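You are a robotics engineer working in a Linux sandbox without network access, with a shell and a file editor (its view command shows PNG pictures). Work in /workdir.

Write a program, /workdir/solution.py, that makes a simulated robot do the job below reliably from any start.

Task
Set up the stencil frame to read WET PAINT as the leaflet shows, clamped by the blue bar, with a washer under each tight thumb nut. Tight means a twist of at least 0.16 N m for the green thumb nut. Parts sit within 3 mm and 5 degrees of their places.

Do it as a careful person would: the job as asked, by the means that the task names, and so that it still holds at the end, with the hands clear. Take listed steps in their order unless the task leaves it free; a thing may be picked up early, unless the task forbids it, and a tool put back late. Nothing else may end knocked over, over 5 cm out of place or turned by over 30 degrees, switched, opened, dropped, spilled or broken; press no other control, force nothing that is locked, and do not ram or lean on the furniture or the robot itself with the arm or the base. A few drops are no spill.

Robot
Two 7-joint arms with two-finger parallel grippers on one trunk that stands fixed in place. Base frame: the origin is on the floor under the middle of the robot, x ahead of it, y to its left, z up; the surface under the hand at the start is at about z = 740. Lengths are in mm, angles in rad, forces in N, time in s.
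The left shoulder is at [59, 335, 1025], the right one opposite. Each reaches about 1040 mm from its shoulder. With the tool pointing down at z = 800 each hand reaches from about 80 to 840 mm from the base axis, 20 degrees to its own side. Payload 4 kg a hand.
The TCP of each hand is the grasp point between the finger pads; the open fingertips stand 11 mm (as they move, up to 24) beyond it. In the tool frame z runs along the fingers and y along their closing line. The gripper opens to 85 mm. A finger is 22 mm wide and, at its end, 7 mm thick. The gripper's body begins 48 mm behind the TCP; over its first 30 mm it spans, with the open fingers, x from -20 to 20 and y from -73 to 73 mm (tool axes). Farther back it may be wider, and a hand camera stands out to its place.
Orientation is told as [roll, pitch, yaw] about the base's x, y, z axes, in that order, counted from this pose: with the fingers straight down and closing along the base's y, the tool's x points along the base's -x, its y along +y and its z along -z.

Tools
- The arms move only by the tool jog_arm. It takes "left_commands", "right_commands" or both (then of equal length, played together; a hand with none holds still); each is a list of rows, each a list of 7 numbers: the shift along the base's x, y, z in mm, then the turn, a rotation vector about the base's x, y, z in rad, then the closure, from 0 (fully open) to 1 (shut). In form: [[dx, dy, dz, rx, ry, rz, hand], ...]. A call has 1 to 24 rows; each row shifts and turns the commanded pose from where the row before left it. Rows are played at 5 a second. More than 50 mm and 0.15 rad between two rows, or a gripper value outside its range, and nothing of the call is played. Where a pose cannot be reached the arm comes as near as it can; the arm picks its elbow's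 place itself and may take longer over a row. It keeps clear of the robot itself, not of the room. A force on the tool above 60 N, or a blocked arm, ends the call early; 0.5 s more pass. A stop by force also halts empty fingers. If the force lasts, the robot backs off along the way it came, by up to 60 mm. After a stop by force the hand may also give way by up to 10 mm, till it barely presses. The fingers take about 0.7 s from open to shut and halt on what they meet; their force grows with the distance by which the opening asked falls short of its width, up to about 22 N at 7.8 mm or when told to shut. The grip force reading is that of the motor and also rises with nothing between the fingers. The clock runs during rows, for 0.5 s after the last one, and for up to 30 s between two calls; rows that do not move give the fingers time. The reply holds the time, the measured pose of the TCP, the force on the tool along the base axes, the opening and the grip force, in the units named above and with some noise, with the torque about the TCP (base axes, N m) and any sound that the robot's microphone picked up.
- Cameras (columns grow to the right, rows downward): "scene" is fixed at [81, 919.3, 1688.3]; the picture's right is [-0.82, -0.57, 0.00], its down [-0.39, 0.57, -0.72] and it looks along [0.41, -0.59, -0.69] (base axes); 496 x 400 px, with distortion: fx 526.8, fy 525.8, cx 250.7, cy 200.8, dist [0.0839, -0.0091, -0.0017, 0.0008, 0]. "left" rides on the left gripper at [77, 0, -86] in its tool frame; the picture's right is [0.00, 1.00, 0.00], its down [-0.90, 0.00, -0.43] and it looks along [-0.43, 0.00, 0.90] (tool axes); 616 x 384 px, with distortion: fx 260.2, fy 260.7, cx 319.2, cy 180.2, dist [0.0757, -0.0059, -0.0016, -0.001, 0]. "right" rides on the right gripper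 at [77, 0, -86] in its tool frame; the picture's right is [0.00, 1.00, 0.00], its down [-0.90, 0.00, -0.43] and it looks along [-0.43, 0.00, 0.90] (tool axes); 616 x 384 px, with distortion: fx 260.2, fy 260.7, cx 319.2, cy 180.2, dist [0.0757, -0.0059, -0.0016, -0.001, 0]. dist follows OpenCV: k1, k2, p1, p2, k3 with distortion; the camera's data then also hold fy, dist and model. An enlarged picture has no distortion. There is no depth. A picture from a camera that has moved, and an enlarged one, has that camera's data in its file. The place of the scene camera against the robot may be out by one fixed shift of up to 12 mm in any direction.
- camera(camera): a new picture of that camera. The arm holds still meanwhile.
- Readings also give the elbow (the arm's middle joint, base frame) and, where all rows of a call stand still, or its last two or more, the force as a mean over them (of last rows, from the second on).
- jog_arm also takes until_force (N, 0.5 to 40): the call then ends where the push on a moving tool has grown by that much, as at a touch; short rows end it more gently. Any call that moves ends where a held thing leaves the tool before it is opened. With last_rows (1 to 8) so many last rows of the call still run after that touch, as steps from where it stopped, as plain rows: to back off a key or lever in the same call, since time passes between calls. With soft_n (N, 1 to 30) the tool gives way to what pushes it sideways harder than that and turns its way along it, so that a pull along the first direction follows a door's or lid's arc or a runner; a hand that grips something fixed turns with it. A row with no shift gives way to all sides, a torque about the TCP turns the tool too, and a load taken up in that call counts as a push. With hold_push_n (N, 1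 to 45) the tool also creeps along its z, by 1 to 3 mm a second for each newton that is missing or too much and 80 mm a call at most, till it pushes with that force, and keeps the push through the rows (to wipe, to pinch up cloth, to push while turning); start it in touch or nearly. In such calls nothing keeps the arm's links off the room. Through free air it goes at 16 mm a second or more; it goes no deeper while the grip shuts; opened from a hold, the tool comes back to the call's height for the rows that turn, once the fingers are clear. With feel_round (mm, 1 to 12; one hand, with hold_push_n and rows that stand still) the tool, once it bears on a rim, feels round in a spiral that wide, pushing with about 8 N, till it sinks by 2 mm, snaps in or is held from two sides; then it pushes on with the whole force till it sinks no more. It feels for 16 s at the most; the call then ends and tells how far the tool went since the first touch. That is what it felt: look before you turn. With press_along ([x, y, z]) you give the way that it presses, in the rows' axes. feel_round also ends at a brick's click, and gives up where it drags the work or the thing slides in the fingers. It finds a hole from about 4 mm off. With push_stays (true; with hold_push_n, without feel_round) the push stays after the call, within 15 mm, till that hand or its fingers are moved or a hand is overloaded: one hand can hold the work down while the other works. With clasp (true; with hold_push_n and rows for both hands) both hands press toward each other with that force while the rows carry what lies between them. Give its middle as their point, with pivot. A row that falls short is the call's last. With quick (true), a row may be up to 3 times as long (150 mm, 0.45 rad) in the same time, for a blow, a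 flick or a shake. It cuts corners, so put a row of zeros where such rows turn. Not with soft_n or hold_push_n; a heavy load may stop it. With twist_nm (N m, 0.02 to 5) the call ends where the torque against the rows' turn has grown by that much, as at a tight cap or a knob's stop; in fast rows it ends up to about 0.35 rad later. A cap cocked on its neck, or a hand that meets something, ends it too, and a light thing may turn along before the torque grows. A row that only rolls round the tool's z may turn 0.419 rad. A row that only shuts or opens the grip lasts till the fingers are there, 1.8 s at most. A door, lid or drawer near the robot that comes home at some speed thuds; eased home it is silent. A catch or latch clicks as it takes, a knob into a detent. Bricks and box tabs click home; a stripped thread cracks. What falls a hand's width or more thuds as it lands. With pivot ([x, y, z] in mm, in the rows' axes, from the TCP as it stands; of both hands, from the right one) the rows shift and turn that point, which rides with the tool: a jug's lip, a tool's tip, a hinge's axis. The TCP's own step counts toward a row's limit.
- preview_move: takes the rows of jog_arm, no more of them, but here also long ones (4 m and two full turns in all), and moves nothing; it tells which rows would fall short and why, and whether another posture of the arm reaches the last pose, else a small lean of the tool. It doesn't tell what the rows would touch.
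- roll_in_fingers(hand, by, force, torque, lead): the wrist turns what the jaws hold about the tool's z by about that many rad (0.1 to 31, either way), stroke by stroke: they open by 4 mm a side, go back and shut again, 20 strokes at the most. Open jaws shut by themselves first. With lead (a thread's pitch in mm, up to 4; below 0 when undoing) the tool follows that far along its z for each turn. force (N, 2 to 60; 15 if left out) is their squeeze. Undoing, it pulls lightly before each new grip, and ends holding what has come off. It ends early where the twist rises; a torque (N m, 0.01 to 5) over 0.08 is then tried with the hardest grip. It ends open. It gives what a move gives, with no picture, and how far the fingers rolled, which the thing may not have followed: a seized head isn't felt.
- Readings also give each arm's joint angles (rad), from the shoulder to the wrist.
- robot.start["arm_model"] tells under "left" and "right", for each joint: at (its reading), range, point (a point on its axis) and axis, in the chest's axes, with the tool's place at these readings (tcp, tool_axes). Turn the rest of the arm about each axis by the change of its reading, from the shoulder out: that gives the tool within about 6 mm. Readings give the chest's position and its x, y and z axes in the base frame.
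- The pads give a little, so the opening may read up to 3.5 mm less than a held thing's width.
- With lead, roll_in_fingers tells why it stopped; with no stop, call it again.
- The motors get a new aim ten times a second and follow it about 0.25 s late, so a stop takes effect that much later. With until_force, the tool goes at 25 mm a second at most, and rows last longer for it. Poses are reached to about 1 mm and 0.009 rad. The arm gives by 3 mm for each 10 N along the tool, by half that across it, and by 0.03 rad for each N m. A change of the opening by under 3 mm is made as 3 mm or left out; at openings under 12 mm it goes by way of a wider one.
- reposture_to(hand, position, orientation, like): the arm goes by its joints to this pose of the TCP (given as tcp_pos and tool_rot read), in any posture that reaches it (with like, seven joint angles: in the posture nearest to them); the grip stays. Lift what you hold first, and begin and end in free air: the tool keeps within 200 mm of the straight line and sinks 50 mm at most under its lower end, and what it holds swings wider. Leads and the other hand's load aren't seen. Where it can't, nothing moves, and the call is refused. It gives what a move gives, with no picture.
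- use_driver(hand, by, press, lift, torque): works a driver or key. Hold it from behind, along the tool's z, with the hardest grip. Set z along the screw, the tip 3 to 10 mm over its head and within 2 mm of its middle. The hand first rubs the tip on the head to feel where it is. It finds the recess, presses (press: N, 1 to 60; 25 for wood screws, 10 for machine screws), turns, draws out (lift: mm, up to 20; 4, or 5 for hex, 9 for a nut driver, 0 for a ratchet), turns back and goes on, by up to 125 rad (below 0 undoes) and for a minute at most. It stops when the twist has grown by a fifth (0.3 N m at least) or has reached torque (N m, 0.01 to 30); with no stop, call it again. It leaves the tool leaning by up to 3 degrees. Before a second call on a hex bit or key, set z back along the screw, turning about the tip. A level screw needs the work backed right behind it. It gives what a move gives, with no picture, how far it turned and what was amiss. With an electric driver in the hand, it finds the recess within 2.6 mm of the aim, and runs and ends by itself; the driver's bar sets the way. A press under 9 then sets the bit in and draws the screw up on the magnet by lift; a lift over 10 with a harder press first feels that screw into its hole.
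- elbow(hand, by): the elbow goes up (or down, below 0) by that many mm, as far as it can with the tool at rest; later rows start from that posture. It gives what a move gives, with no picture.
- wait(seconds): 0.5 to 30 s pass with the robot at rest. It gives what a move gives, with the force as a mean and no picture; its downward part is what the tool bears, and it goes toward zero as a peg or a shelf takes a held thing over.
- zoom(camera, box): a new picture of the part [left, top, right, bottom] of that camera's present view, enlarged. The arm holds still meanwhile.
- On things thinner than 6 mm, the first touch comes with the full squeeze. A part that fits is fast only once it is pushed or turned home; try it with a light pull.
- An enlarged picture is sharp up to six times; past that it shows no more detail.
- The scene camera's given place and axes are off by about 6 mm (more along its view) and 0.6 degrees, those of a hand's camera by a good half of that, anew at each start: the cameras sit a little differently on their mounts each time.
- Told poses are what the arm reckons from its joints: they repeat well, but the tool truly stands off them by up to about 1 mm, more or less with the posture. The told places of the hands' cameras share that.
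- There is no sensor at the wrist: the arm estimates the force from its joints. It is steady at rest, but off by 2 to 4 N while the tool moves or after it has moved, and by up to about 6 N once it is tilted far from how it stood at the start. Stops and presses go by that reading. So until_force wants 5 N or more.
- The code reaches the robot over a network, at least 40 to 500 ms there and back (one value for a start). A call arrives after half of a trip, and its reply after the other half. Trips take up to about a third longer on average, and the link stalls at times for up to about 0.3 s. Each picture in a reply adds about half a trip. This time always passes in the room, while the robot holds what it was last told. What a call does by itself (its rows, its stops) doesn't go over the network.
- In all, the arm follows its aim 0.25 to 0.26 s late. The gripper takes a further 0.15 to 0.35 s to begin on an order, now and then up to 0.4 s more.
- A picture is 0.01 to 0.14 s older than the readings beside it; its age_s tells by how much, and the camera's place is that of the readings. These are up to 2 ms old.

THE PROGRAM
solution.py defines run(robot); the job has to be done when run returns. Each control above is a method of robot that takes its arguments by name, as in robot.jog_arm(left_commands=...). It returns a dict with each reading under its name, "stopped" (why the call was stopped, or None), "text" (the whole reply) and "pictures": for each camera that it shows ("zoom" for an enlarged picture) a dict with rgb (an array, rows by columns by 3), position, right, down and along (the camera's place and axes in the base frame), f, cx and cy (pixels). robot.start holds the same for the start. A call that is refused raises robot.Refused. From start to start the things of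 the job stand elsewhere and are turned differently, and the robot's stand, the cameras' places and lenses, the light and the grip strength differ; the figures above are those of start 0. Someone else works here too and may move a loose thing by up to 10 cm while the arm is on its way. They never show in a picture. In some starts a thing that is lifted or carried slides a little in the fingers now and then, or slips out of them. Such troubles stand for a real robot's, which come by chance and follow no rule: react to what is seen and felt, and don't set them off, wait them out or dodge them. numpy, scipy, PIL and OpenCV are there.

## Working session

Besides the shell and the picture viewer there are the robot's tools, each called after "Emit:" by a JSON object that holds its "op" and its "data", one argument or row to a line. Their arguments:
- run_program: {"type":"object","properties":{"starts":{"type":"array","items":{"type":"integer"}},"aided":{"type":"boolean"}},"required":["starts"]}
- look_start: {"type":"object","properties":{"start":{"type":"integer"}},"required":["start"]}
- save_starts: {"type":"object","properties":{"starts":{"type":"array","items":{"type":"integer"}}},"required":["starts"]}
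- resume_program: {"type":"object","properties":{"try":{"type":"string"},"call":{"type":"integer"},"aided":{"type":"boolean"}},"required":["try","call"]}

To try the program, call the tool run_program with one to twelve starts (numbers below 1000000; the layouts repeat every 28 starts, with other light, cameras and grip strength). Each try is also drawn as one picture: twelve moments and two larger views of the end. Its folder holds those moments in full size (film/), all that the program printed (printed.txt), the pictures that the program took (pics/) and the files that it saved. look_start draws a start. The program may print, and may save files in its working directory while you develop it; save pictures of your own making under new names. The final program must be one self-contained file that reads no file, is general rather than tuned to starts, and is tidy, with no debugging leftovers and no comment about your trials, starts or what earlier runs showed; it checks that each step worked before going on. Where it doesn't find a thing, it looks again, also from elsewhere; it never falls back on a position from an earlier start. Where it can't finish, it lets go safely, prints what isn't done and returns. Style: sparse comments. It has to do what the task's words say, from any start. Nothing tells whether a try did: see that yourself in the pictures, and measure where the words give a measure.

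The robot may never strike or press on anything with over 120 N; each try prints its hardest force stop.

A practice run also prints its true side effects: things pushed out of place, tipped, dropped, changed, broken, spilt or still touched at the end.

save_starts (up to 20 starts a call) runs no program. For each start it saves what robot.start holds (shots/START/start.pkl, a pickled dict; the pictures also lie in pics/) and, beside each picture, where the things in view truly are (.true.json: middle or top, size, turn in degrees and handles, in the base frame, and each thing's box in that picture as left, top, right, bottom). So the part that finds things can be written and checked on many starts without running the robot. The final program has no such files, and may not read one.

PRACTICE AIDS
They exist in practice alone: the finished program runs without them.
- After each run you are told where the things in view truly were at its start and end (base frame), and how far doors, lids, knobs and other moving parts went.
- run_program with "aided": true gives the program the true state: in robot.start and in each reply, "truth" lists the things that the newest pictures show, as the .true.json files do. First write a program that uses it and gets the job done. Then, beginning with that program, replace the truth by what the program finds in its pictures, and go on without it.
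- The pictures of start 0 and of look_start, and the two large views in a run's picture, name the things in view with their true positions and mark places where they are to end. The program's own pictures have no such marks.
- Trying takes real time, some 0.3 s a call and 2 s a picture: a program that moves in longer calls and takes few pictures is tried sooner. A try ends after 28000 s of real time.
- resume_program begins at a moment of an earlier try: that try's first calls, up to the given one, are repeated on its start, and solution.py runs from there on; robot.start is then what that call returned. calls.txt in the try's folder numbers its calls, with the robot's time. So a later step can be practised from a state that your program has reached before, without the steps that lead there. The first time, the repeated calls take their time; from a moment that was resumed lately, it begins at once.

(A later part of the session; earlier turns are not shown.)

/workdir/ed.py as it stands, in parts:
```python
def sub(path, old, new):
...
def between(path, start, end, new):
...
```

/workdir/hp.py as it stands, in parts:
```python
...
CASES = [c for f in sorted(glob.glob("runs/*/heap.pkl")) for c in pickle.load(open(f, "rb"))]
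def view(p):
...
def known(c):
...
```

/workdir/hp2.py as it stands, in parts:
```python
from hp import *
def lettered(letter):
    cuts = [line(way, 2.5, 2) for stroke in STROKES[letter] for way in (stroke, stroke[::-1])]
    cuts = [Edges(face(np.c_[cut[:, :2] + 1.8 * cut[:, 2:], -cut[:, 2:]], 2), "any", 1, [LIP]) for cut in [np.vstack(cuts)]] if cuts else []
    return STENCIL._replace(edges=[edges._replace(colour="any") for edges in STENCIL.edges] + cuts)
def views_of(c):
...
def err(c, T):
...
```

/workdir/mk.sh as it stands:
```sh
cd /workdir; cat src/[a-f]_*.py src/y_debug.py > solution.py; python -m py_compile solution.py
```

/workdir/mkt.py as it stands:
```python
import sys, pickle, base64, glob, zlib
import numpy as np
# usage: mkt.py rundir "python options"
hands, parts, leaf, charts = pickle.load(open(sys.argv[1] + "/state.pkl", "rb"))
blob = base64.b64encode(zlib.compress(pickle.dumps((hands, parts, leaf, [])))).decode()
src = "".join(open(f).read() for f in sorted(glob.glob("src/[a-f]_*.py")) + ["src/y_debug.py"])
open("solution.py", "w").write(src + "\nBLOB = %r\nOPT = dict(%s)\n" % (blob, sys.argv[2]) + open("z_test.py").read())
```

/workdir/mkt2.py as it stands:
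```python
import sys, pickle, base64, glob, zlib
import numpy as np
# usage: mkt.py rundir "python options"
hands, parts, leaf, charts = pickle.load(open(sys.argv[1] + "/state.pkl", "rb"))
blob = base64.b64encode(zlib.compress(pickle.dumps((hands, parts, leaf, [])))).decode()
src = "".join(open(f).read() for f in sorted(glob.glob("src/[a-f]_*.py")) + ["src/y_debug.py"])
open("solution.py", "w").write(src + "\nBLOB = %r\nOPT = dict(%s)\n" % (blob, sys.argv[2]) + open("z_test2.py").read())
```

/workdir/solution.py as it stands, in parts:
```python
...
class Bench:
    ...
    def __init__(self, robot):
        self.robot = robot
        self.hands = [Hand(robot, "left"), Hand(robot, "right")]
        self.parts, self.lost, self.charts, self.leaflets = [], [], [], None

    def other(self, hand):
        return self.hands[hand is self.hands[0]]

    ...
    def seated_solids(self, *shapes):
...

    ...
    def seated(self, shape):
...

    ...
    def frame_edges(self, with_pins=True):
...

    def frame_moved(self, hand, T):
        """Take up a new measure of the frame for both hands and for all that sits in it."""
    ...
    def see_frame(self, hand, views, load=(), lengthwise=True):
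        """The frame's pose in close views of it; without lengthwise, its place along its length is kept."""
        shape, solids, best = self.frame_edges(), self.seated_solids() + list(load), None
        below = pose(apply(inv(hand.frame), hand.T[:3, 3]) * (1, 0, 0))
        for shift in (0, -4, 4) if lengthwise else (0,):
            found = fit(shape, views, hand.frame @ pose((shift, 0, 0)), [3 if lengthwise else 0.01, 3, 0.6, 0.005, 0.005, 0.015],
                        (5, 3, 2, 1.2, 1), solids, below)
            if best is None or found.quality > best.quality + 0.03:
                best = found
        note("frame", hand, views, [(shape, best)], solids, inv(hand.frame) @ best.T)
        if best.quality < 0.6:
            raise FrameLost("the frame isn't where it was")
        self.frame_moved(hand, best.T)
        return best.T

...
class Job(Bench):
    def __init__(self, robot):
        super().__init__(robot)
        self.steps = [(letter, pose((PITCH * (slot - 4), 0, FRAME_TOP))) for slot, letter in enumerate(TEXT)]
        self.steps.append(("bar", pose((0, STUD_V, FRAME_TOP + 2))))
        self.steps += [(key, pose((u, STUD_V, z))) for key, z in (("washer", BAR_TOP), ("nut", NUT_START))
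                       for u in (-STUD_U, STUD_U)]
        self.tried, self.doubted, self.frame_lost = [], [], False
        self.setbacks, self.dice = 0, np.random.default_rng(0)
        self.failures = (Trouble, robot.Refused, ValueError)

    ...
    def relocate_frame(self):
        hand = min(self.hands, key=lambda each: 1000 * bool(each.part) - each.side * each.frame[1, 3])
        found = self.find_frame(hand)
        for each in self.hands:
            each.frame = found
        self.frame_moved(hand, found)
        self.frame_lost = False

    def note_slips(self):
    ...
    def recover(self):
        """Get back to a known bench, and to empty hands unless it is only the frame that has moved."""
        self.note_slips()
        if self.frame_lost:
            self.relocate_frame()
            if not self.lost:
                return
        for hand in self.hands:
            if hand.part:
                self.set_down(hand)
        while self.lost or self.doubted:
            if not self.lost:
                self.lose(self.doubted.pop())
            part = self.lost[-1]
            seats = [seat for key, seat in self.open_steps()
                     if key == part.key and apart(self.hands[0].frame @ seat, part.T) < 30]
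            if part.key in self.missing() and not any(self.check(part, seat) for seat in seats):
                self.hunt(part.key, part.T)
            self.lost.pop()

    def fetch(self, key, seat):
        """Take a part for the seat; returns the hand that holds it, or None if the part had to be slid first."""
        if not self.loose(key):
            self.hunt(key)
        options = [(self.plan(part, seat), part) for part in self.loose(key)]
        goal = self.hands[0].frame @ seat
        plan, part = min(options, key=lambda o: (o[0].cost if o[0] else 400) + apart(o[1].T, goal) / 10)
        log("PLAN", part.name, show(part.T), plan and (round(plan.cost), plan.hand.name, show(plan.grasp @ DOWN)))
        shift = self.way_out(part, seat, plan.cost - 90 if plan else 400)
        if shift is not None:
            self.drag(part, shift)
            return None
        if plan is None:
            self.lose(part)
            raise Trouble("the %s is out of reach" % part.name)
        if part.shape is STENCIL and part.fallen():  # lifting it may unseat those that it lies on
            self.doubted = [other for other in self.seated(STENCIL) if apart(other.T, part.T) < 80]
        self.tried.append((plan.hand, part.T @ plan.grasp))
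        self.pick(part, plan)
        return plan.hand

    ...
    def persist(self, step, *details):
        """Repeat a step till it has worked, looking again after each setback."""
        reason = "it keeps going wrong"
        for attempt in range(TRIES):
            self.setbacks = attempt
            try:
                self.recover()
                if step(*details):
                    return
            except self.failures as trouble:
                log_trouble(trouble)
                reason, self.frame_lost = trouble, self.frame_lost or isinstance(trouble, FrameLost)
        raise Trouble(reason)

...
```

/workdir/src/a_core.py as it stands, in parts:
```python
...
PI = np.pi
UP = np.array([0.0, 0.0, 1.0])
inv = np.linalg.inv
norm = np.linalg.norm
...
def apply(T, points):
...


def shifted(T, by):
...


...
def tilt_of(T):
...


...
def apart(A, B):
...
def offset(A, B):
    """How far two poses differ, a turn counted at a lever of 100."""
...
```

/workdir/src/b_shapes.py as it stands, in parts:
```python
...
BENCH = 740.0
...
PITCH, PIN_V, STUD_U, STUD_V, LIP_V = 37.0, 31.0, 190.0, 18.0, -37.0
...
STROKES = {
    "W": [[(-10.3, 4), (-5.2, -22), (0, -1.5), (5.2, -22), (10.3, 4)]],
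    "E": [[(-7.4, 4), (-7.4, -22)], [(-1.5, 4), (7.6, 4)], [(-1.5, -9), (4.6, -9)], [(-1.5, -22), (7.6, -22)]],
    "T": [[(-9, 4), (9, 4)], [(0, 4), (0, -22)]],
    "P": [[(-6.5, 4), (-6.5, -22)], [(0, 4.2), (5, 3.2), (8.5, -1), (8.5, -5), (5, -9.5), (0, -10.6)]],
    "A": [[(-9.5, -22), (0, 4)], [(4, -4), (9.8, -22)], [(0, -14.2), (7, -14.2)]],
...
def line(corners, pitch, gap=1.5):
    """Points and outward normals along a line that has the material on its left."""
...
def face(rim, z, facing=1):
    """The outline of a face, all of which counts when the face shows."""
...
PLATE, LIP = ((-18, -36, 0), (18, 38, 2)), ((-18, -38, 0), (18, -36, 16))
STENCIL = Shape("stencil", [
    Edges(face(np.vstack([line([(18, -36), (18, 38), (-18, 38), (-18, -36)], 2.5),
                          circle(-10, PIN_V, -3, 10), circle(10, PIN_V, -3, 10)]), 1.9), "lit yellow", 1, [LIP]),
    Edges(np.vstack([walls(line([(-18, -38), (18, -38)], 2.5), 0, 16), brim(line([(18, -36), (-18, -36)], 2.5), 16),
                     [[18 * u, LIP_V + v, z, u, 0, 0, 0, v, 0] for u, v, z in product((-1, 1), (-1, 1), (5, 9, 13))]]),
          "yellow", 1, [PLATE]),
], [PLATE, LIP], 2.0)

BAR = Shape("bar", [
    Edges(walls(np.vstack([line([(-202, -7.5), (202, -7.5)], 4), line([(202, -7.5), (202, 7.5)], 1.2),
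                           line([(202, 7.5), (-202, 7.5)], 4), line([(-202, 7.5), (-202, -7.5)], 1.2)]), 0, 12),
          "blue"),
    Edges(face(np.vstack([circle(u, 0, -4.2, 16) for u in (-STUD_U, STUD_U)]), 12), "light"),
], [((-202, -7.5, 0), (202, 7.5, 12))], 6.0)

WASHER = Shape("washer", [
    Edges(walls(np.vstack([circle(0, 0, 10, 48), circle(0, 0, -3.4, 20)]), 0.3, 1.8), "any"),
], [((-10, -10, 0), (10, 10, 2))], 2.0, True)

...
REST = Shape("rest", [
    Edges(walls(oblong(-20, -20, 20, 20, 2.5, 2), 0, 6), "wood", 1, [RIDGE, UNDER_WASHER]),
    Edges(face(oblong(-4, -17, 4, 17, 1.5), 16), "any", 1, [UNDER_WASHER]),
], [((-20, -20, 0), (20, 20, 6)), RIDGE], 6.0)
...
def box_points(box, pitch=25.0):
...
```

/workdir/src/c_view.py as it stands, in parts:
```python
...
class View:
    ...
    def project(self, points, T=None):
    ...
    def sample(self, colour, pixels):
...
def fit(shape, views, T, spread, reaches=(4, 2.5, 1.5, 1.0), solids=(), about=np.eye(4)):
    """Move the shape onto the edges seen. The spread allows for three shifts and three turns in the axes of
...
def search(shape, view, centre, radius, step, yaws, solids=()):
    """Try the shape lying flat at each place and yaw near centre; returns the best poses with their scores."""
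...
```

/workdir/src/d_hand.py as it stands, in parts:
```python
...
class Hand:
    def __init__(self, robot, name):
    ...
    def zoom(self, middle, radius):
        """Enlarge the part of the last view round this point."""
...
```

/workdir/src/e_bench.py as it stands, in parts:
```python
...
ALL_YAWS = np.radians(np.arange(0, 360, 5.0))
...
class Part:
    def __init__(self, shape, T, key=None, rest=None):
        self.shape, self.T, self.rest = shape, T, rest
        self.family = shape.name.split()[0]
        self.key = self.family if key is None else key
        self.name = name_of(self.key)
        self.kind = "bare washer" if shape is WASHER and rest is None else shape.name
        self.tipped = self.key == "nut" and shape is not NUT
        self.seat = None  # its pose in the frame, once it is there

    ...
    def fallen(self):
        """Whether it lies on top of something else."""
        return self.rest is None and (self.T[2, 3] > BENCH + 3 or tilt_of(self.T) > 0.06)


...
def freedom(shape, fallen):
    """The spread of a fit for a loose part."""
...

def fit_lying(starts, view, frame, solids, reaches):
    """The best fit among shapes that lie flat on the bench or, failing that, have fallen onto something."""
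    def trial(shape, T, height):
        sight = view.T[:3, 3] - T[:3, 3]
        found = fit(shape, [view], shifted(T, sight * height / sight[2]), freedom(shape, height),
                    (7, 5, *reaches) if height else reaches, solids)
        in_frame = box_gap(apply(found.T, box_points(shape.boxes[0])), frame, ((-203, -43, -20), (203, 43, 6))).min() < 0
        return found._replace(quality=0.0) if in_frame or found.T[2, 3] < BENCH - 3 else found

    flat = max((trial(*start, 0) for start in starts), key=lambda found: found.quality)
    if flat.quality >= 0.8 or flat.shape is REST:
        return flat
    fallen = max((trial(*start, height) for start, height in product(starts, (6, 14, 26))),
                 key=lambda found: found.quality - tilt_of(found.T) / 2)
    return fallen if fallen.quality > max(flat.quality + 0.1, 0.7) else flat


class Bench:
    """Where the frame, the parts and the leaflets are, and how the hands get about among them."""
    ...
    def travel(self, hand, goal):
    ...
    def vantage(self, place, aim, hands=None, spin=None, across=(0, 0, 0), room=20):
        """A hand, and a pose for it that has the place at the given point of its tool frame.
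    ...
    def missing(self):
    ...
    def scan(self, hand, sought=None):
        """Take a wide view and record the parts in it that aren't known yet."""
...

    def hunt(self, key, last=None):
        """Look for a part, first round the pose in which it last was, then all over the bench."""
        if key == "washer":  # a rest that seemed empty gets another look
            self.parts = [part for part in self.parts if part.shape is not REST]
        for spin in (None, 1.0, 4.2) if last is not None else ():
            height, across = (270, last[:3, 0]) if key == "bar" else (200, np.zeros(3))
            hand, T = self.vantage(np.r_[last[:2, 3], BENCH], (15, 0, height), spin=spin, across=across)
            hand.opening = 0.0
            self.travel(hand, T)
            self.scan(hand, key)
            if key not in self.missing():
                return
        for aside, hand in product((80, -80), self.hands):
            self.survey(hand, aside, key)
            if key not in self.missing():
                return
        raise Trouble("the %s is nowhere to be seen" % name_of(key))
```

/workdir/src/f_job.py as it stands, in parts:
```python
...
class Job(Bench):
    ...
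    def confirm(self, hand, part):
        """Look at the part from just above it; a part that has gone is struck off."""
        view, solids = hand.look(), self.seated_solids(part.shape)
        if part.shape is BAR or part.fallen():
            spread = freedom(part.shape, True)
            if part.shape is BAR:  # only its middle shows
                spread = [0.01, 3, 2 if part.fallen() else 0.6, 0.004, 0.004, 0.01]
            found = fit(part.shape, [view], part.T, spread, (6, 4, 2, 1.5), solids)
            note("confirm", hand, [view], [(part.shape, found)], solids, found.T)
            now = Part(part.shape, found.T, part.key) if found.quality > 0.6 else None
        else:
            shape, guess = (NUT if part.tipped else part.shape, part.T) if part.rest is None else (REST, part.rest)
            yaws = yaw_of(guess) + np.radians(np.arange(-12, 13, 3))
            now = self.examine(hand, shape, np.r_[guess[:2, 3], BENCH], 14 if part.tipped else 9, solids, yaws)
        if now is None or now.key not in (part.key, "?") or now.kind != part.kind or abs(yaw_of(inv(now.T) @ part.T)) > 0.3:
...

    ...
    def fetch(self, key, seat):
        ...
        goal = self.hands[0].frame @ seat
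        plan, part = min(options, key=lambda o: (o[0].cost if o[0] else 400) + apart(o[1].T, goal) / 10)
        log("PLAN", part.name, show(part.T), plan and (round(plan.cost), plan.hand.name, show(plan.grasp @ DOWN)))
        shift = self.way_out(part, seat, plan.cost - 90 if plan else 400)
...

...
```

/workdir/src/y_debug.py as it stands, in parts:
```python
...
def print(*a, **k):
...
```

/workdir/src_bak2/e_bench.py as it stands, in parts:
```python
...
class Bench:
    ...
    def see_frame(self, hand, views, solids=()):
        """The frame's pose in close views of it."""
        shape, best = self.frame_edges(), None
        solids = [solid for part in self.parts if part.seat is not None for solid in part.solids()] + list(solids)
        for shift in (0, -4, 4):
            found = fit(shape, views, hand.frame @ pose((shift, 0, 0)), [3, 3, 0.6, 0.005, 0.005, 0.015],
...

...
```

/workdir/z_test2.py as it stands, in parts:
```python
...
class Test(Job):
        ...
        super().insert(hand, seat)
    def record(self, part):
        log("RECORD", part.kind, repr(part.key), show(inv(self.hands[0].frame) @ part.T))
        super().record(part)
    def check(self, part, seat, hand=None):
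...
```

```bash
cd /workdir && cp -r src src_bak7 && cat > hp4.py <<'EOF'
from hp2 import *
from multiprocessing import Pool
def sift(shape, vs, place, kn):
    fits = []
    for v in vs:
        for _, T in search(shape, v, place + 12 * UP, 90, 1.5, ALL_YAWS)[:4]:
            sight = v.T[:3, 3] - T[:3, 3]
            for h in (-9, 1, 11):
                fits.append(fit(shape, vs, shifted(T, sight * h / sight[2]), [4, 4, 6, 0.15, 0.15, 0.08], (5, 4, 3, 2, 1.5, 1)))
    fits = [f for f in fits if min(offset(f.T, K) for K in kn) > 15]
    return sorted(fits, key=lambda f: -f.quality)
def one(k):
    c = CASES[k]
    shape, vs = lettered(c["key"]), views_of(c)
    place = np.r_[c["at"][:2, 3], BENCH]
    kn = [p.T for p in known(c) if p.shape is STENCIL]
    best = sift(shape, vs, place, kn)[0]
    s = "%d %s q%.2f s%.2f %s tilt %d" % (k, c["key"], best.quality, best.seen, err(c, best.T), c["truth"]["tilt"])
    s += " letters " + " ".join("%s%.2f" % (L, fit(lettered(L), vs, best.T, [1, 1, 1, 0.02, 0.02, 0.02], (1.5, 1)).quality) for L in "WETPAIN ")
    if c["close"]:
        name, p = c["close"]; v = view(p)
        agree = c["frames"][name == "right"] @ inv(c["frames"][c["views"][0][0] == "right"])
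        T0 = agree @ best.T
        for spread, reach in (([4, 4, 6, 0.12, 0.12, 0.08], (6, 4, 2, 1.5)), ([2, 2, 1, 0.03, 0.03, 0.03], (3, 2, 1.5))):
            f = fit(shape, [v], T0, spread, reach)
            s += "\n      close q%.2f s%.2f %s moved %.1f" % (f.quality, f.seen, err(c, f.T), norm(apply(f.T, (0, LIP_V, 10)) - apply(T0, (0, LIP_V, 10))))
        # a part that has gone: same shape tried 25 mm aside
        s += " | aside " + " ".join("%.2f" % fit(shape, [v], shifted(T0, d), spread, reach).quality for d in ((12, 0, 0), (0, 12, 0), (-20, 8, 0)))
    return s
if __name__ == "__main__":
  with Pool(2) as p:
    for s in p.imap(one, range(len(CASES))): print(s, flush=True)
EOF
python hp4.py
```

```text
0 A q0.70 s1.00 [ 1. -0. -1. -0.  2.] tilt 18 letters W0.50 E0.58 T0.63 P0.57 A0.70 I0.63 N0.55  0.74
      close q0.79 s0.96 [ 1.  1.  0. -1.  1.] moved 1.8
      close q0.78 s0.96 [ 1.  1. -0. -1.  2.] moved 1.2 | aside 0.39 0.31 0.35
1 T q0.72 s1.00 [ 0. -0. -0. -0. -1.] tilt 5 letters W0.46 E0.58 T0.70 P0.57 A0.54 I0.72 N0.50  0.71
      close q0.79 s0.96 [ 2. -2. -4.  0. -1.] moved 5.1
      close q0.78 s0.96 [ 0. -1. -1.  0. -0.] moved 1.4 | aside 0.37 0.22 0.06
2 I q0.62 s1.00 [-1.  0. -0. -0.  3.] tilt 0 letters W0.47 E0.55 T0.65 P0.55 A0.53 I0.62 N0.49  0.70
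      close q0.70 s0.97 [-0.  0.  0. -1.  1.] moved 0.5
      close q0.71 s0.97 [-0.  0.  0. -1.  1.] moved 0.4 | aside 0.13 0.30 0.18
3 N q0.73 s1.00 [ 0. -0. -1. -0.  1.] tilt 14 letters W0.59 E0.63 T0.64 P0.65 A0.65 I0.61 N0.73  0.77
      close q0.74 s1.00 [ 0. -0. -2. -0.  3.] moved 1.8
      close q0.76 s1.00 [ 0. -0. -1. -1.  1.] moved 0.4 | aside 0.30 0.20 0.24
4 T q0.75 s1.00 [ 1.  0.  1.  0. -0.] tilt 16 letters W0.48 E0.60 T0.76 P0.59 A0.54 I0.74 N0.48  0.73
      close q0.81 s0.96 [ 1.  1. -0. -1.  0.] moved 1.9
      close q0.83 s0.95 [ 1.  1.  0. -1.  1.] moved 1.8 | aside 0.45 0.32 0.18
5 A q0.67 s1.00 [ 0.  0. -2. -0. -1.] tilt 3 letters W0.47 E0.53 T0.55 P0.52 A0.66 I0.55 N0.47  0.64
      close q0.86 s0.96 [ 1.  1.  0. -0.  2.] moved 2.5
      close q0.83 s0.96 [ 1.  1.  0. -0.  2.] moved 2.5 | aside 0.15 0.16 0.30
6 A q0.76 s1.00 [1. 1. 0. 1. 0.] tilt 11 letters W0.56 E0.63 T0.68 P0.63 A0.77 I0.68 N0.58  0.78
      close q0.78 s1.00 [ 1.  0. -1.  1. -1.] moved 2.3
      close q0.78 s0.99 [ 1.  0. -1.  1. -1.] moved 1.6 | aside 0.24 0.26 0.17
7 T q0.76 s1.00 [ 1. -0. -0.  1. -1.] tilt 13 letters W0.51 E0.62 T0.76 P0.56 A0.57 I0.73 N0.50  0.73
      close q0.78 s0.96 [-2. -0. -5.  0.  4.] moved 5.9
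      close q0.85 s0.97 [ 1. -0. -1.  1.  2.] moved 1.9 | aside 0.15 0.13 0.26
8 N q0.78 s1.00 [0. 1. 0. 1. 0.] tilt 3 letters W0.60 E0.67 T0.66 P0.63 A0.66 I0.64 N0.77  0.80
      close q0.83 s1.00 [-1. -0.  1. -0. -1.] moved 2.4
      close q0.83 s1.00 [-0. -0.  1.  0. -0.] moved 1.7 | aside 0.40 0.40 0.17
9 A q0.84 s1.00 [ 1.  0. -0.  0. -1.] tilt 22 letters W0.63 E0.72 T0.74 P0.71 A0.83 I0.75 N0.64  0.87
      close q0.97 s0.96 [ 1. -0. -1.  0. -3.] moved 1.0
      close q0.91 s0.96 [ 1. -0.  0.  0. -2.] moved 0.6 | aside 0.24 0.44 0.16
10 T q0.84 s0.99 [ 1. -1. -0.  1.  0.] tilt 14 letters W0.54 E0.69 T0.84 P0.65 A0.63 I0.81 N0.57  0.84
      close q0.89 s0.96 [ 1. -0.  0.  0.  0.] moved 1.0
      close q0.89 s0.96 [ 1. -0.  0.  0.  0.] moved 1.0 | aside 0.19 0.19 0.22
11 N q0.63 s1.00 [ 1.  0. -0. -1.  2.] tilt 0 letters W0.59 E0.64 T0.63 P0.64 A0.61 I0.61 N0.61  0.75
      close q0.73 s0.97 [ 1.  0.  1. -0.  1.] moved 2.4
      close q0.72 s0.97 [ 1.  0.  1. -0.  1.] moved 1.7 | aside 0.24 0.23 0.20
12 N q0.82 s1.00 [ 2.  0. -0.  0. -0.] tilt 14 letters W0.65 E0.75 T0.72 P0.73 A0.74 I0.68 N0.81  0.87
      close q0.81 s0.97 [1. 0. 0. 0. 0.] moved 0.9
      close q0.81 s0.97 [1. 0. 0. 0. 0.] moved 0.7 | aside 0.48 0.36 0.14
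13 T q0.83 s1.00 [ 1. -1.  0.  0. -1.] tilt 12 letters W0.54 E0.69 T0.83 P0.65 A0.61 I0.83 N0.57  0.84
      close q0.90 s0.96 [ 1. -1. -0.  0. -0.] moved 0.3
      close q0.91 s0.96 [ 1. -1. -0.  0. -0.] moved 0.3 | aside 0.21 0.24 0.19
14 A q0.72 s0.99 [ 1. -0. -2.  0.  0.] tilt 2 letters W0.54 E0.59 T0.65 P0.60 A0.72 I0.66 N0.54  0.73
      close q0.79 s0.96 [ 1. -1.  0.  0.  2.] moved 2.9
      close q0.79 s0.96 [ 1. -1. -1.  0.  2.] moved 1.8 | aside 0.16 0.21 0.13
```

```bash
cd /workdir && cat > e3.py <<'EOF'
from ed import *
sub("b", '''], [PLATE, LIP], 2.0)

BAR =''', '''], [PLATE, LIP], 2.0)


def lettered(letter):
    """A stencil as it shows against others: by any contrast along its rim and round its letter."""
    cuts = np.vstack([np.zeros((0, 4))] + [line(way, 2.5, 2) for stroke in STROKES[letter] for way in (stroke, stroke[::-1])])
    plate, lip = STENCIL.edges
    rows = np.vstack([plate.rows, face(np.c_[cuts[:, :2] + 1.8 * cuts[:, 2:], -cuts[:, 2:]], 2)])
    return STENCIL._replace(edges=[plate._replace(rows=rows, colour="any"), lip._replace(colour="any")])


BAR =''')
sub("e", '''    def __init__(self, shape, T, key=None, rest=None):
        self.shape, self.T, self.rest = shape, T, rest
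''', '''    def __init__(self, shape, T, key=None, rest=None, heaped=False):
        self.shape, self.T, self.rest, self.heaped = shape, T, rest, heaped
''')
sub("e", '''        return self.rest is None and (self.T[2, 3] > BENCH + 3 or tilt_of(self.T) > 0.06)
''', '''        return self.heaped or (self.rest is None and (self.T[2, 3] > BENCH + 3 or tilt_of(self.T) > 0.06))
''')
sub("e", '''def fit_lying(starts, view, frame, solids, reaches):
    """The best fit among shapes that lie flat on the bench or, failing that, have fallen onto something."""
    def trial(shape, T, height):
        sight = view.T[:3, 3] - T[:3, 3]
        found = fit(shape, [view], shifted(T, sight * height / sight[2]), freedom(shape, height),
                    (7, 5, *reaches) if height else reaches, solids)
''', '''def nearer(T, view, height):
    """The pose that looks alike from this view, but lies higher."""
    sight = view.T[:3, 3] - T[:3, 3]
    return shifted(T, sight * height / sight[2])


def fit_lying(starts, view, frame, solids, reaches):
    """The best fit among shapes that lie flat on the bench or, failing that, have fallen onto something."""
    def trial(shape, T, height):
        found = fit(shape, [view], nearer(T, view, height), freedom(shape, height),
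                    (7, 5, *reaches) if height else reaches, solids)
''')
sub("e", '''    def record(self, part):
        letters = [key for key in self.missing() if len(key) == 1]
''', '''    def is_known_stencil(self, T):
        return any(part.shape is STENCIL and offset(part.T, T) < 15 for part in self.parts)

    def record(self, part):
        if part.shape is STENCIL and self.is_known_stencil(part.T):
            return
        letters = [key for key in self.missing() if len(key) == 1]
''')
between("e", "    def hunt(self, key, last=None):", "        for aside, hand in product((80, -80), self.hands):", '''    def sift(self, letter, views, place):
        """Pick out a stencil that lies on others, where its colour doesn't set it off; True if it is there."""
        shape = lettered(letter)
        starts = [nearer(T, view, height) for view in views
                  for _, T in search(shape, view, place + 12 * UP, 90, 1.5, ALL_YAWS)[:4] for height in (-9, 1, 11)]
        fits = [fit(shape, views, T, [4, 4, 6, 0.15, 0.15, 0.08], (5, 4, 3, 2, 1.5, 1)) for T in starts]
        for found in sorted(fits, key=lambda option: -option.quality):
            if found.quality > 0.6 and found.seen > 0.6 and not self.is_known_stencil(found.T):
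                note("sift", None, views, [(shape, found)], (), found.T)
                self.parts.append(Part(STENCIL, found.T, letter, heaped=True))
                return True
        return False

    def look_round(self, key, T):
        """Look for a part from three sides of the pose; True once it is found."""
        place, hands, spin, views = np.r_[T[:2, 3], BENCH], self.hands, None, []
        height, across = (270, T[:3, 0]) if key == "bar" else (200, np.zeros(3))
        for _ in range(3):
            hand, goal = self.vantage(place, (15, 0, height), hands, spin, across)
            hand.opening = 0.0
            self.travel(hand, goal)
            self.scan(hand, key)
            if key not in self.missing():
                return True
            hands, spin = [hand], (hand.roll + 2.1) % (2 * PI)
            views.append(hand.zoom(place + 15 * UP, 75))
        return len(key) == 1 and self.sift(key, views, place)

    def hunt(self, key, last=None):
        """Look for a part: round the pose in which it last was, on the stencils near that, then all over the bench."""
        if key == "washer":  # a rest that seemed empty gets another look
            self.parts = [part for part in self.parts if part.shape is not REST]
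        spots = [] if last is None else [last]
        if spots and len(key) == 1:
            for T in sorted((part.T for part in self.parts if part.shape is STENCIL), key=lambda T: apart(T, last)):
                if apart(T, last) < 190 and all(apart(T, spot) > 55 for spot in spots):
                    spots.append(T)
        if any(self.look_round(key, spot) for spot in spots):
            return
''')
between("f", "        if part.shape is BAR or part.fallen():\n            spread = freedom", "            note(\"confirm\"", '''        if part.shape is BAR or part.fallen():
            spread = freedom(part.shape, True)
            if part.shape is BAR:  # only its middle shows
                spread = [0.01, 3, 2 if part.fallen() else 0.6, 0.004, 0.004, 0.01]
            if part.heaped:
                found = fit(lettered(part.key), [view], part.T, [2, 2, 1, 0.03, 0.03, 0.03], (3, 2, 1.5))
            else:
                found = fit(part.shape, [view], part.T, spread, (6, 4, 2, 1.5), solids)
''')
sub("f", '''        plan, part = min(options, key=lambda o: (o[0].cost if o[0] else 400) + apart(o[1].T, goal) / 10)
''', '''        plan, part = min(options, key=lambda o: (o[0].cost if o[0] else 400) + apart(o[1].T, goal) / 10 - 300 * o[1].fallen())
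''')
EOF
python e3.py && sh mk.sh && sed -i 's/^def lettered(letter):/def lettered_old(letter):/' hp2.py && cat > hp5.py <<'EOF'
from hp2 import *
note = lambda *a: None
import tb; tb.note = note
for k, c in enumerate(CASES):
    b = Bench.__new__(Bench); b.parts = known(c)
    t = time.time()
    ok = b.sift(c["key"], views_of(c), np.r_[c["at"][:2, 3], BENCH])
    print(k, ok, ok and err(c, b.parts[-1].T), "%.1f" % (time.time() - t), flush=True)
b.parts = known(CASES[0]); print(b.sift(" ", views_of(CASES[0]), np.r_[CASES[0]["at"][:2, 3], BENCH]), err(CASES[0], b.parts[-1].T))
EOF
python hp5.py
```

```text
0 True [ 1. -0. -1. -0.  2.] 1.6
1 True [ 0. -0. -0. -0. -1.] 1.5
2 True [-1.  0. -0. -0.  3.] 1.5
3 True [ 0. -0. -1. -0.  1.] 1.6
4 True [ 1.  0.  1.  0. -0.] 1.5
5 True [ 0.  0. -2. -0. -1.] 1.6
6 True [1. 1. 0. 1. 0.] 1.6
7 True [ 1. -0. -0.  1. -1.] 1.7
8 True [0. 1. 0. 1. 0.] 1.8
9 True [ 1.  0. -0.  0. -1.] 1.8
10 True [ 1. -1. -0.  1.  0.] 1.8
11 True [ 1.  0. -0. -1.  2.] 1.8
12 True [ 2.  0. -0.  0. -0.] 1.9
13 True [ 1. -1.  0.  0. -1.] 1.7
14 True [ 1. -0. -2.  0.  0.] 1.8
True [ 1. -0. -0.  0.  2.]
```

```bash
cd /workdir && python mkt2.py runs/046_start42 "done=7, upto=10, drops=[(-74,0,0.3),(-30,20,1.2),(20,-30,2.5),(-120,35,-1.0),(100,10,0.6)], tries=12" && python -m py_compile solution.py
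```

```text
(no output)
```

Emit:
{"op": "resume_program", "data": {
  "try": "runs/046_start42",
  "call": 249
}}

```text
start 42: the program ran to its end; ended at 593 s after 168 calls; force stops 0; side effects: none; picture: runs/057_start42/film.png
truly, at the start (base frame, mm): stencil frame middle [552.0, 171.0, 761.0], turned -89.0 degrees; letter stencil middle [670.0, 18.0, 748.0], turned -81.0 degrees; letter stencil middle [685.0, 314.0, 748.0], turned -77.0 degrees; letter stencil middle [672.0, -156.0, 748.0], turned 5.0 degrees; blank stencil middle [675.0, 158.0, 748.0], turned -75.0 degrees; letter stencil middle [658.0, 545.0, 748.0], turned 114.0 degrees; letter stencil middle [684.0, -52.0, 748.0], turned -100.0 degrees; letter stencil middle [676.0, 237.0, 748.0], turned -92.0 degrees; letter stencil middle [673.0, 395.0, 748.0], turned -91.0 degrees; letter stencil middle [662.0, 95.0, 748.0], turned -89.0 degrees; blue clamp bar middle [444.0, 265.0, 746.0], turned -90.0 degrees; steel washer middle [564.0, 446.0, 757.0], turned 63.0 degrees; steel washer middle [582.0, -123.0, 757.0], turned 102.0 degrees; green thumb nut middle [554.0, 517.0, 748.0], turned 120.0 degrees; green thumb nut middle [440.0, -8.0, 748.0], turned -173.0 degrees; washer rest middle [582.0, -123.0, 748.0], turned -78.0 degrees
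truly, at the end (base frame, mm): stencil frame middle [552.0, 171.0, 761.0], turned -89.0 degrees; letter stencil middle [548.0, 320.0, 759.0], turned -89.0 degrees; letter stencil middle [549.0, 283.0, 759.0], turned -88.0 degrees; letter stencil middle [672.0, -156.0, 748.0], turned 5.0 degrees; blank stencil middle [550.0, 209.0, 759.0], turned -88.0 degrees; letter stencil middle [551.0, 171.0, 759.0], turned -89.0 degrees; letter stencil middle [552.0, 135.0, 759.0], turned -89.0 degrees; letter stencil middle [554.0, 98.0, 759.0], turned -89.0 degrees; letter stencil middle [575.0, 200.0, 765.0], turned -15.0 degrees; letter stencil middle [550.0, 245.0, 759.0], turned -89.0 degrees; blue clamp bar middle [444.0, 265.0, 746.0], turned -90.0 degrees; steel washer middle [564.0, 446.0, 757.0], turned 63.0 degrees; steel washer middle [582.0, -123.0, 757.0], turned 102.0 degrees; green thumb nut middle [554.0, 517.0, 748.0], turned 120.0 degrees; green thumb nut middle [440.0, -8.0, 748.0], turned -173.0 degrees; orange end disc middle [520.0, -290.0, 745.0], turned 90.0 degrees
TROUBLE DROPPED N stencil -74 0 0.3
TROUBLE Trouble the N stencil has left the fingers
TROUBLE DROPPED N stencil -30 20 1.2
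TROUBLE Trouble the N stencil has left the fingers
TROUBLE FrameLost the frame isn't where it was
TROUBLE FrameLost the frame isn't where it was
TROUBLE FrameLost the frame isn't where it was
TROUBLE FrameLost the frame isn't where it was
TROUBLE FrameLost the frame isn't where it was
TROUBLE FrameLost the frame isn't where it was
TROUBLE FrameLost the frame isn't where it was
TROUBLE FrameLost the frame isn't where it was
TROUBLE FrameLost the frame isn't where it was
TROUBLE FrameLost the frame isn't where it was
Stopped the frame isn't where it was
```

```bash
cd /workdir; cut -c1-170 runs/057_start42/log.txt | head -90
```

```text
PLAN N stencil (674.8 395.0 739.3 | 0.14 0.58 -91.13) (-3, 'left', '(0.0 -37.0 28.8 | 0.00 0.00 180.00)')
  #1 examine l stencil q0.94 s0.96 (673.4 394.5 739.7 | -0.23 -0.07 -91.40)
  pick (1.2 -0.5 0.4 | 0.21 -0.23 0.30) 2.0
TROUBLE DROPPED N stencil -74 0 0.3
HELD N stencil width 0.0 of 2.0 at [550.3 245.1 792.8] before [550.1 245.  792.8] None
TROUBLE Trouble the N stencil has left the fingers
  #2 sift  stencil q0.73 s1.00 (549.6 245.3 762.2 | -0.80 7.86 -71.32)
PLAN N stencil (549.6 245.3 762.2 | -0.80 7.86 -71.32) (-2, 'left', '(0.0 -37.0 28.8 | 0.00 0.00 180.00)')
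  #3 confirm l stencil q0.76 s0.95 (549.6 244.5 763.0 | 0.89 8.63 -71.66)
  pick (-0.0 -0.3 -0.2 | 0.14 0.19 0.23) 2.0
TROUBLE DROPPED N stencil -30 20 1.2
HELD N stencil width 0.0 of 2.0 at [571.7 202.3 791.8] before [571.2 202.  791.4] None
TROUBLE Trouble the N stencil has left the fingers
  #4 sift  stencil q0.64 s1.00 (576.6 200.5 755.8 | 1.68 -5.65 -14.79)
  #5 frame l frame q1.00 s0.25 (-0.0 -0.4 0.0 | -0.05 -0.00 0.03)
  #6 seated l stencil q1.00 s0.46 (-0.6 0.6 -0.7 | -1.08 -0.04 -0.64)
  sits [[-0.22, 0.72, -1.33], [-0.22, 0.5, -1.31], [-0.98, 0.63, -0.04]]
CHECK W stencil True
  #7 frame l frame q0.89 s0.15 (-0.0 -0.2 0.1 | 0.01 -0.03 -0.01)
  #8 seated l stencil q1.00 s0.17 (0.3 1.3 -1.0 | -1.48 -0.01 -0.37)
  sits [[0.48, 1.38, -1.76], [0.48, 1.25, -1.75], [0.04, 1.34, -0.0]]
CHECK T stencil True
  #9 frame l frame q1.00 s0.16 (0.0 0.3 -0.1 | -0.01 -0.00 0.02)
  #10 seated l stencil q1.00 s0.16 (-0.3 1.2 -0.8 | -1.31 0.01 0.39)
  sits [[-0.51, 1.16, -1.55], [-0.51, 1.3, -1.56], [-0.04, 1.25, -0.0]]
CHECK E stencil True
  #11 frame l frame q0.85 s0.15 (0.0 -0.3 -0.1 | -0.04 0.00 0.00)
  #12 seated l stencil q0.58 s0.17 (0.0 0.0 -0.0 | -0.00 0.00 -0.05)
CHECK blank stencil False
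  #13 examine l rest q0.47 s0.45 (472.0 700.6 740.0 | -0.01 0.07 -81.92)
  #14 examine l rest q0.40 s0.60 (520.9 -289.4 740.0 | -0.04 -0.07 -104.23)
  #15 sift  stencil q0.72 s0.80 (546.4 41.0 747.9 | 7.66 -0.48 -178.29)
  #16 frame l frame q0.55 s0.24 (-0.0 0.3 -0.4 | -0.10 0.04 0.01)
TROUBLE FrameLost the frame isn't where it was
  #17 find frame l frame q0.86 s1.00 (552.3 171.8 739.6 | 0.01 0.03 -88.57)
  #18 frame l frame q0.55 s0.25 (-0.0 -0.2 -0.4 | -0.09 0.03 0.01)
TROUBLE FrameLost the frame isn't where it was
  #19 find frame l frame q0.86 s1.00 (552.3 171.8 739.7 | 0.06 -0.00 -88.54)
  #20 frame l frame q0.56 s0.25 (-0.0 -0.4 -0.5 | -0.12 0.02 -0.01)
TROUBLE FrameLost the frame isn't where it was
  #21 find frame l frame q0.87 s1.00 (552.2 171.8 739.5 | 0.04 -0.03 -88.53)
  #22 frame l frame q0.56 s0.26 (-0.0 -0.2 -0.2 | -0.05 0.02 -0.04)
TROUBLE FrameLost the frame isn't where it was
  #23 find frame l frame q0.86 s1.00 (552.3 171.6 739.5 | 0.05 -0.04 -88.55)
  #24 frame l frame q0.54 s0.25 (-0.0 -0.3 -0.4 | -0.09 -0.00 -0.01)
TROUBLE FrameLost the frame isn't where it was
  #25 find frame l frame q0.86 s1.00 (552.3 171.5 739.4 | 0.03 -0.05 -88.57)
  #26 frame l frame q0.54 s0.26 (-0.0 -0.4 -0.1 | -0.04 0.03 0.03)
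TROUBLE FrameLost the frame isn't where it was
  #27 find frame l frame q0.86 s1.00 (552.3 171.7 739.6 | 0.04 -0.03 -88.53)
  #28 frame l frame q0.55 s0.26 (0.0 -0.4 -0.4 | -0.09 -0.00 -0.02)
TROUBLE FrameLost the frame isn't where it was
  #29 find frame l frame q0.86 s1.00 (552.4 171.9 739.4 | -0.01 -0.01 -88.56)
  #30 frame l frame q0.54 s0.25 (0.0 -0.6 -0.4 | -0.08 -0.00 0.02)
TROUBLE FrameLost the frame isn't where it was
  #31 find frame l frame q0.87 s1.00 (552.4 171.5 739.6 | 0.05 -0.00 -88.54)
  #32 frame l frame q0.53 s0.24 (0.0 -0.6 -0.3 | -0.08 -0.02 -0.02)
TROUBLE FrameLost the frame isn't where it was
  #33 find frame l frame q0.86 s1.00 (552.5 172.0 739.5 | 0.01 -0.04 -88.56)
  #34 frame l frame q0.56 s0.26 (-0.0 -0.5 -0.3 | -0.05 0.04 0.03)
TROUBLE FrameLost the frame isn't where it was
Stopped the frame isn't where it was
```

```bash
cd /workdir && cat > hp6.py <<'EOF'
from hp2 import *
from multiprocessing import Pool
def one(k):
    c = CASES[k]; out = ""
    vs = views_of(c); place = np.r_[c["at"][:2, 3], BENCH]
    kn = [p.T for p in known(c) if p.shape is STENCIL]
    others = [d["guess"] for d in CASES if d is not c and d["known"][0][1] is c["known"][0][1]]
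    for key in (c["key"], " "):
        shape = lettered(key)
        starts = [nearer(T, v, h) for v in vs for _, T in search(shape, v, place + 12 * UP, 90, 1.5, ALL_YAWS)[:4] for h in (-9, 1, 11)]
        fits = sorted([fit(shape, vs, T, [4, 4, 6, 0.15, 0.15, 0.08], (5, 4, 3, 2, 1.5, 1)) for T in starts], key=lambda f: -f.quality)
        fits = [f for f in fits if min(offset(f.T, K) for K in kn) > 15]
        yellow = lambda f: np.mean([v.sample("yellow", v.project(apply(f.T, box_points(PLATE, 6)))[None]).mean() for v in vs])
        good = [f for f in fits if abs(err(c, f.T)[:3]).max() <= 4 and abs(err(c, f.T)[3:]).max() <= 6]
        bad = [f for f in fits if abs(err(c, f.T)[:3]).max() > 8 and all(apart(f.T, K) > 12 for K in others)]
        out += "  %r good %s bad %s" % (key, ["%.2f y%.2f" % (f.quality, yellow(f)) for f in good[:1]], ["%.2f y%.2f" % (f.quality, yellow(f)) for f in bad[:2]])
    return str(k) + out
if __name__ == "__main__":
  with Pool(2) as p:
    for s in p.imap(one, range(len(CASES))): print(s, flush=True)
EOF
python hp6.py
```

```text
0  'A' good ['0.70 y0.77'] bad ['0.56 y0.78', '0.47 y0.76']  ' ' good ['0.76 y0.77'] bad ['0.62 y0.01', '0.62 y0.01']
1  'T' good ['0.72 y0.84'] bad ['0.53 y0.02', '0.53 y0.02']  ' ' good ['0.73 y0.84'] bad ['0.72 y0.07', '0.72 y0.07']
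2  'I' good ['0.62 y0.79'] bad ['0.41 y0.38', '0.41 y0.37']  ' ' good ['0.70 y0.79'] bad ['0.50 y0.36', '0.48 y0.37']
3  'N' good ['0.73 y0.82'] bad ['0.39 y0.76', '0.39 y0.73']  ' ' good ['0.78 y0.82'] bad ['0.61 y0.78', '0.59 y0.74']
4  'T' good ['0.75 y0.86'] bad ['0.61 y0.80', '0.60 y0.80']  ' ' good ['0.74 y0.86'] bad ['0.70 y0.05', '0.70 y0.05']
5  'A' good ['0.67 y0.78'] bad ['0.41 y0.79', '0.40 y0.79']  ' ' good ['0.66 y0.78'] bad ['0.55 y0.79', '0.49 y0.75']
6  'A' good ['0.76 y0.81'] bad ['0.44 y0.79', '0.43 y0.78']  ' ' good ['0.68 y0.79'] bad ['0.62 y0.73', '0.62 y0.73']
7  'T' good ['0.76 y0.81'] bad ['0.43 y0.76', '0.43 y0.75']  ' ' good ['0.59 y0.80'] bad ['0.64 y0.04', '0.64 y0.04']
8  'N' good ['0.78 y0.73'] bad ['0.38 y0.03', '0.38 y0.06']  ' ' good ['0.81 y0.73'] bad ['0.49 y0.04', '0.48 y0.68']
9  'A' good ['0.84 y0.72'] bad ['0.50 y0.69', '0.48 y0.63']  ' ' good ['0.88 y0.71'] bad ['0.67 y0.68', '0.58 y0.72']
10  'T' good ['0.84 y0.82'] bad ['0.46 y0.30', '0.46 y0.30']  ' ' good ['0.84 y0.82'] bad ['0.67 y0.03', '0.67 y0.02']
11  'N' good ['0.63 y0.78'] bad ['0.37 y0.08', '0.36 y0.59']  ' ' good ['0.76 y0.77'] bad ['0.50 y0.08', '0.47 y0.09']
12  'N' good ['0.82 y0.82'] bad ['0.55 y0.81', '0.43 y0.75']  ' ' good ['0.87 y0.82'] bad ['0.63 y0.80', '0.61 y0.79']
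13  'T' good ['0.83 y0.84'] bad ['0.52 y0.02', '0.52 y0.02']  ' ' good [] bad ['0.68 y0.02', '0.68 y0.02']
14  'A' good ['0.72 y0.73'] bad ['0.42 y0.11', '0.41 y0.12']  ' ' good ['0.74 y0.73'] bad ['0.47 y0.11', '0.47 y0.11']
```

View /workdir/runs/057_start42/n015.jpg

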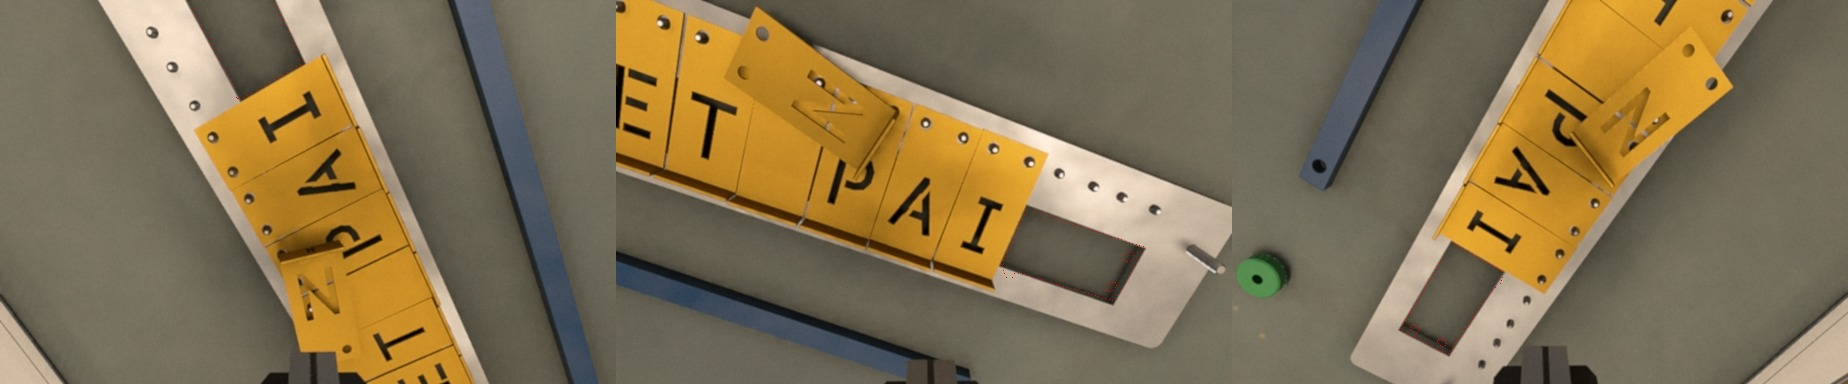

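```bash
cd /workdir && cat > e4.py <<'EOF'
from ed import *
sub("e", '''            if found.quality > 0.6 and found.seen > 0.6 and not self.is_known_stencil(found.T):
''', '''            plate = apply(found.T, box_points(PLATE, 6))
            yellow = np.mean([view.sample("yellow", view.project(plate)[None]) for view in views])
            if min(found.quality, found.seen, yellow) > 0.6 and not self.is_known_stencil(found.T):
''')
sub("e", '''        self.parts, self.lost, self.charts, self.leaflets = [], [], [], None
''', '''        self.parts, self.lost, self.charts, self.leaflets = [], [], [], None
        self.frame_lost = self.frame_found = False
''')
sub("e", '''        shape, solids, best = self.frame_edges(), self.seated_solids() + list(load), None
''', '''        shape, best = self.frame_edges(), None
        solids = [solid for part in self.parts if part.fallen() for solid in part.solids()] + list(load)
''')
sub("e", '''        if best.quality < 0.6:
            raise FrameLost''', '''        if best.quality < (0.4 if self.frame_found else 0.6):
            raise FrameLost''')
sub("f", '''        self.tried, self.doubted, self.frame_lost = [], [], False
''', '''        self.tried, self.doubted = [], []
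''')
sub("f", '''        self.frame_moved(hand, found)
        self.frame_lost = False
''', '''        self.frame_moved(hand, found)
        self.frame_lost, self.frame_found = False, True
''')
sub("f", '''        while self.lost or self.doubted:
''', '''        while self.lost or (self.doubted and not self.setbacks):
''')
sub("f", '''            self.doubted = [other for other in self.seated(STENCIL) if apart(other.T, part.T) < 80]
''', '''            self.doubted = [other for other in self.seated(STENCIL) if other in self.doubted or apart(other.T, part.T) < 70]
''')
sub("f", '''        reason = "it keeps going wrong"
''', '''        reason, self.frame_found = "it keeps going wrong", False
''')
EOF
python e4.py && python mkt2.py runs/046_start42 "done=7, upto=10, drops=[(-74,0,0.3),(-30,20,1.2),(20,-30,2.5),(-120,35,-1.0),(100,10,0.6)], tries=12" && python -m py_compile solution.py
```

```text
(no output)
```

Emit:
{"op": "resume_program", "data": {
  "try": "runs/046_start42",
  "call": 249
}}

```text
start 42: the program ran to its end; ended at 614 s after 260 calls; force stops 0; side effects: none; picture: runs/058_start42/film.png
truly, at the start (base frame, mm): stencil frame middle [552.0, 171.0, 761.0], turned -89.0 degrees; letter stencil middle [670.0, 18.0, 748.0], turned -81.0 degrees; letter stencil middle [685.0, 314.0, 748.0], turned -77.0 degrees; letter stencil middle [672.0, -156.0, 748.0], turned 5.0 degrees; blank stencil middle [675.0, 158.0, 748.0], turned -75.0 degrees; letter stencil middle [658.0, 545.0, 748.0], turned 114.0 degrees; letter stencil middle [684.0, -52.0, 748.0], turned -100.0 degrees; letter stencil middle [676.0, 237.0, 748.0], turned -92.0 degrees; letter stencil middle [673.0, 395.0, 748.0], turned -91.0 degrees; letter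 stencil middle [662.0, 95.0, 748.0], turned -89.0 degrees; blue clamp bar middle [444.0, 265.0, 746.0], turned -90.0 degrees; steel washer middle [564.0, 446.0, 757.0], turned 63.0 degrees; steel washer middle [582.0, -123.0, 757.0], turned 102.0 degrees; green thumb nut middle [554.0, 517.0, 748.0], turned 120.0 degrees; green thumb nut middle [440.0, -8.0, 748.0], turned -173.0 degrees; washer rest middle [582.0, -123.0, 748.0], turned -78.0 degrees
truly, at the end (base frame, mm): stencil frame middle [552.0, 171.0, 761.0], turned -89.0 degrees; letter stencil middle [548.0, 320.0, 759.0], turned -89.0 degrees; letter stencil middle [549.0, 283.0, 759.0], turned -88.0 degrees; letter stencil middle [556.0, 24.0, 759.0], turned -89.0 degrees; blank stencil middle [550.0, 209.0, 759.0], turned -88.0 degrees; letter stencil middle [551.0, 171.0, 759.0], turned -89.0 degrees; letter stencil middle [552.0, 134.0, 759.0], turned -89.0 degrees; letter stencil middle [554.0, 98.0, 759.0], turned -89.0 degrees; letter stencil middle [555.0, 60.0, 759.0], turned -89.0 degrees; letter stencil middle [550.0, 245.0, 759.0], turned -89.0 degrees; blue clamp bar middle [570.0, 172.0, 759.0], turned 91.0 degrees; steel washer middle [564.0, 446.0, 757.0], turned 63.0 degrees; steel washer middle [582.0, -123.0, 757.0], turned 102.0 degrees; green thumb nut middle [554.0, 517.0, 748.0], turned 120.0 degrees; green thumb nut middle [440.0, -8.0, 748.0], turned -173.0 degrees; orange end disc middle [520.0, -290.0, 745.0], turned 90.0 degrees
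TROUBLE DROPPED N stencil -74 0 0.3
TROUBLE Trouble the N stencil has left the fingers
TROUBLE DROPPED N stencil -30 20 1.2
TROUBLE Trouble the N stencil has left the fingers
TROUBLE DROPPED N stencil 20 -30 2.5
TROUBLE Trouble the N stencil has left the fingers
TROUBLE Trouble the N stencil has left the fingers
TROUBLE DROPPED N stencil 100 10 0.6
TROUBLE Trouble the N stencil has left the fingers
```

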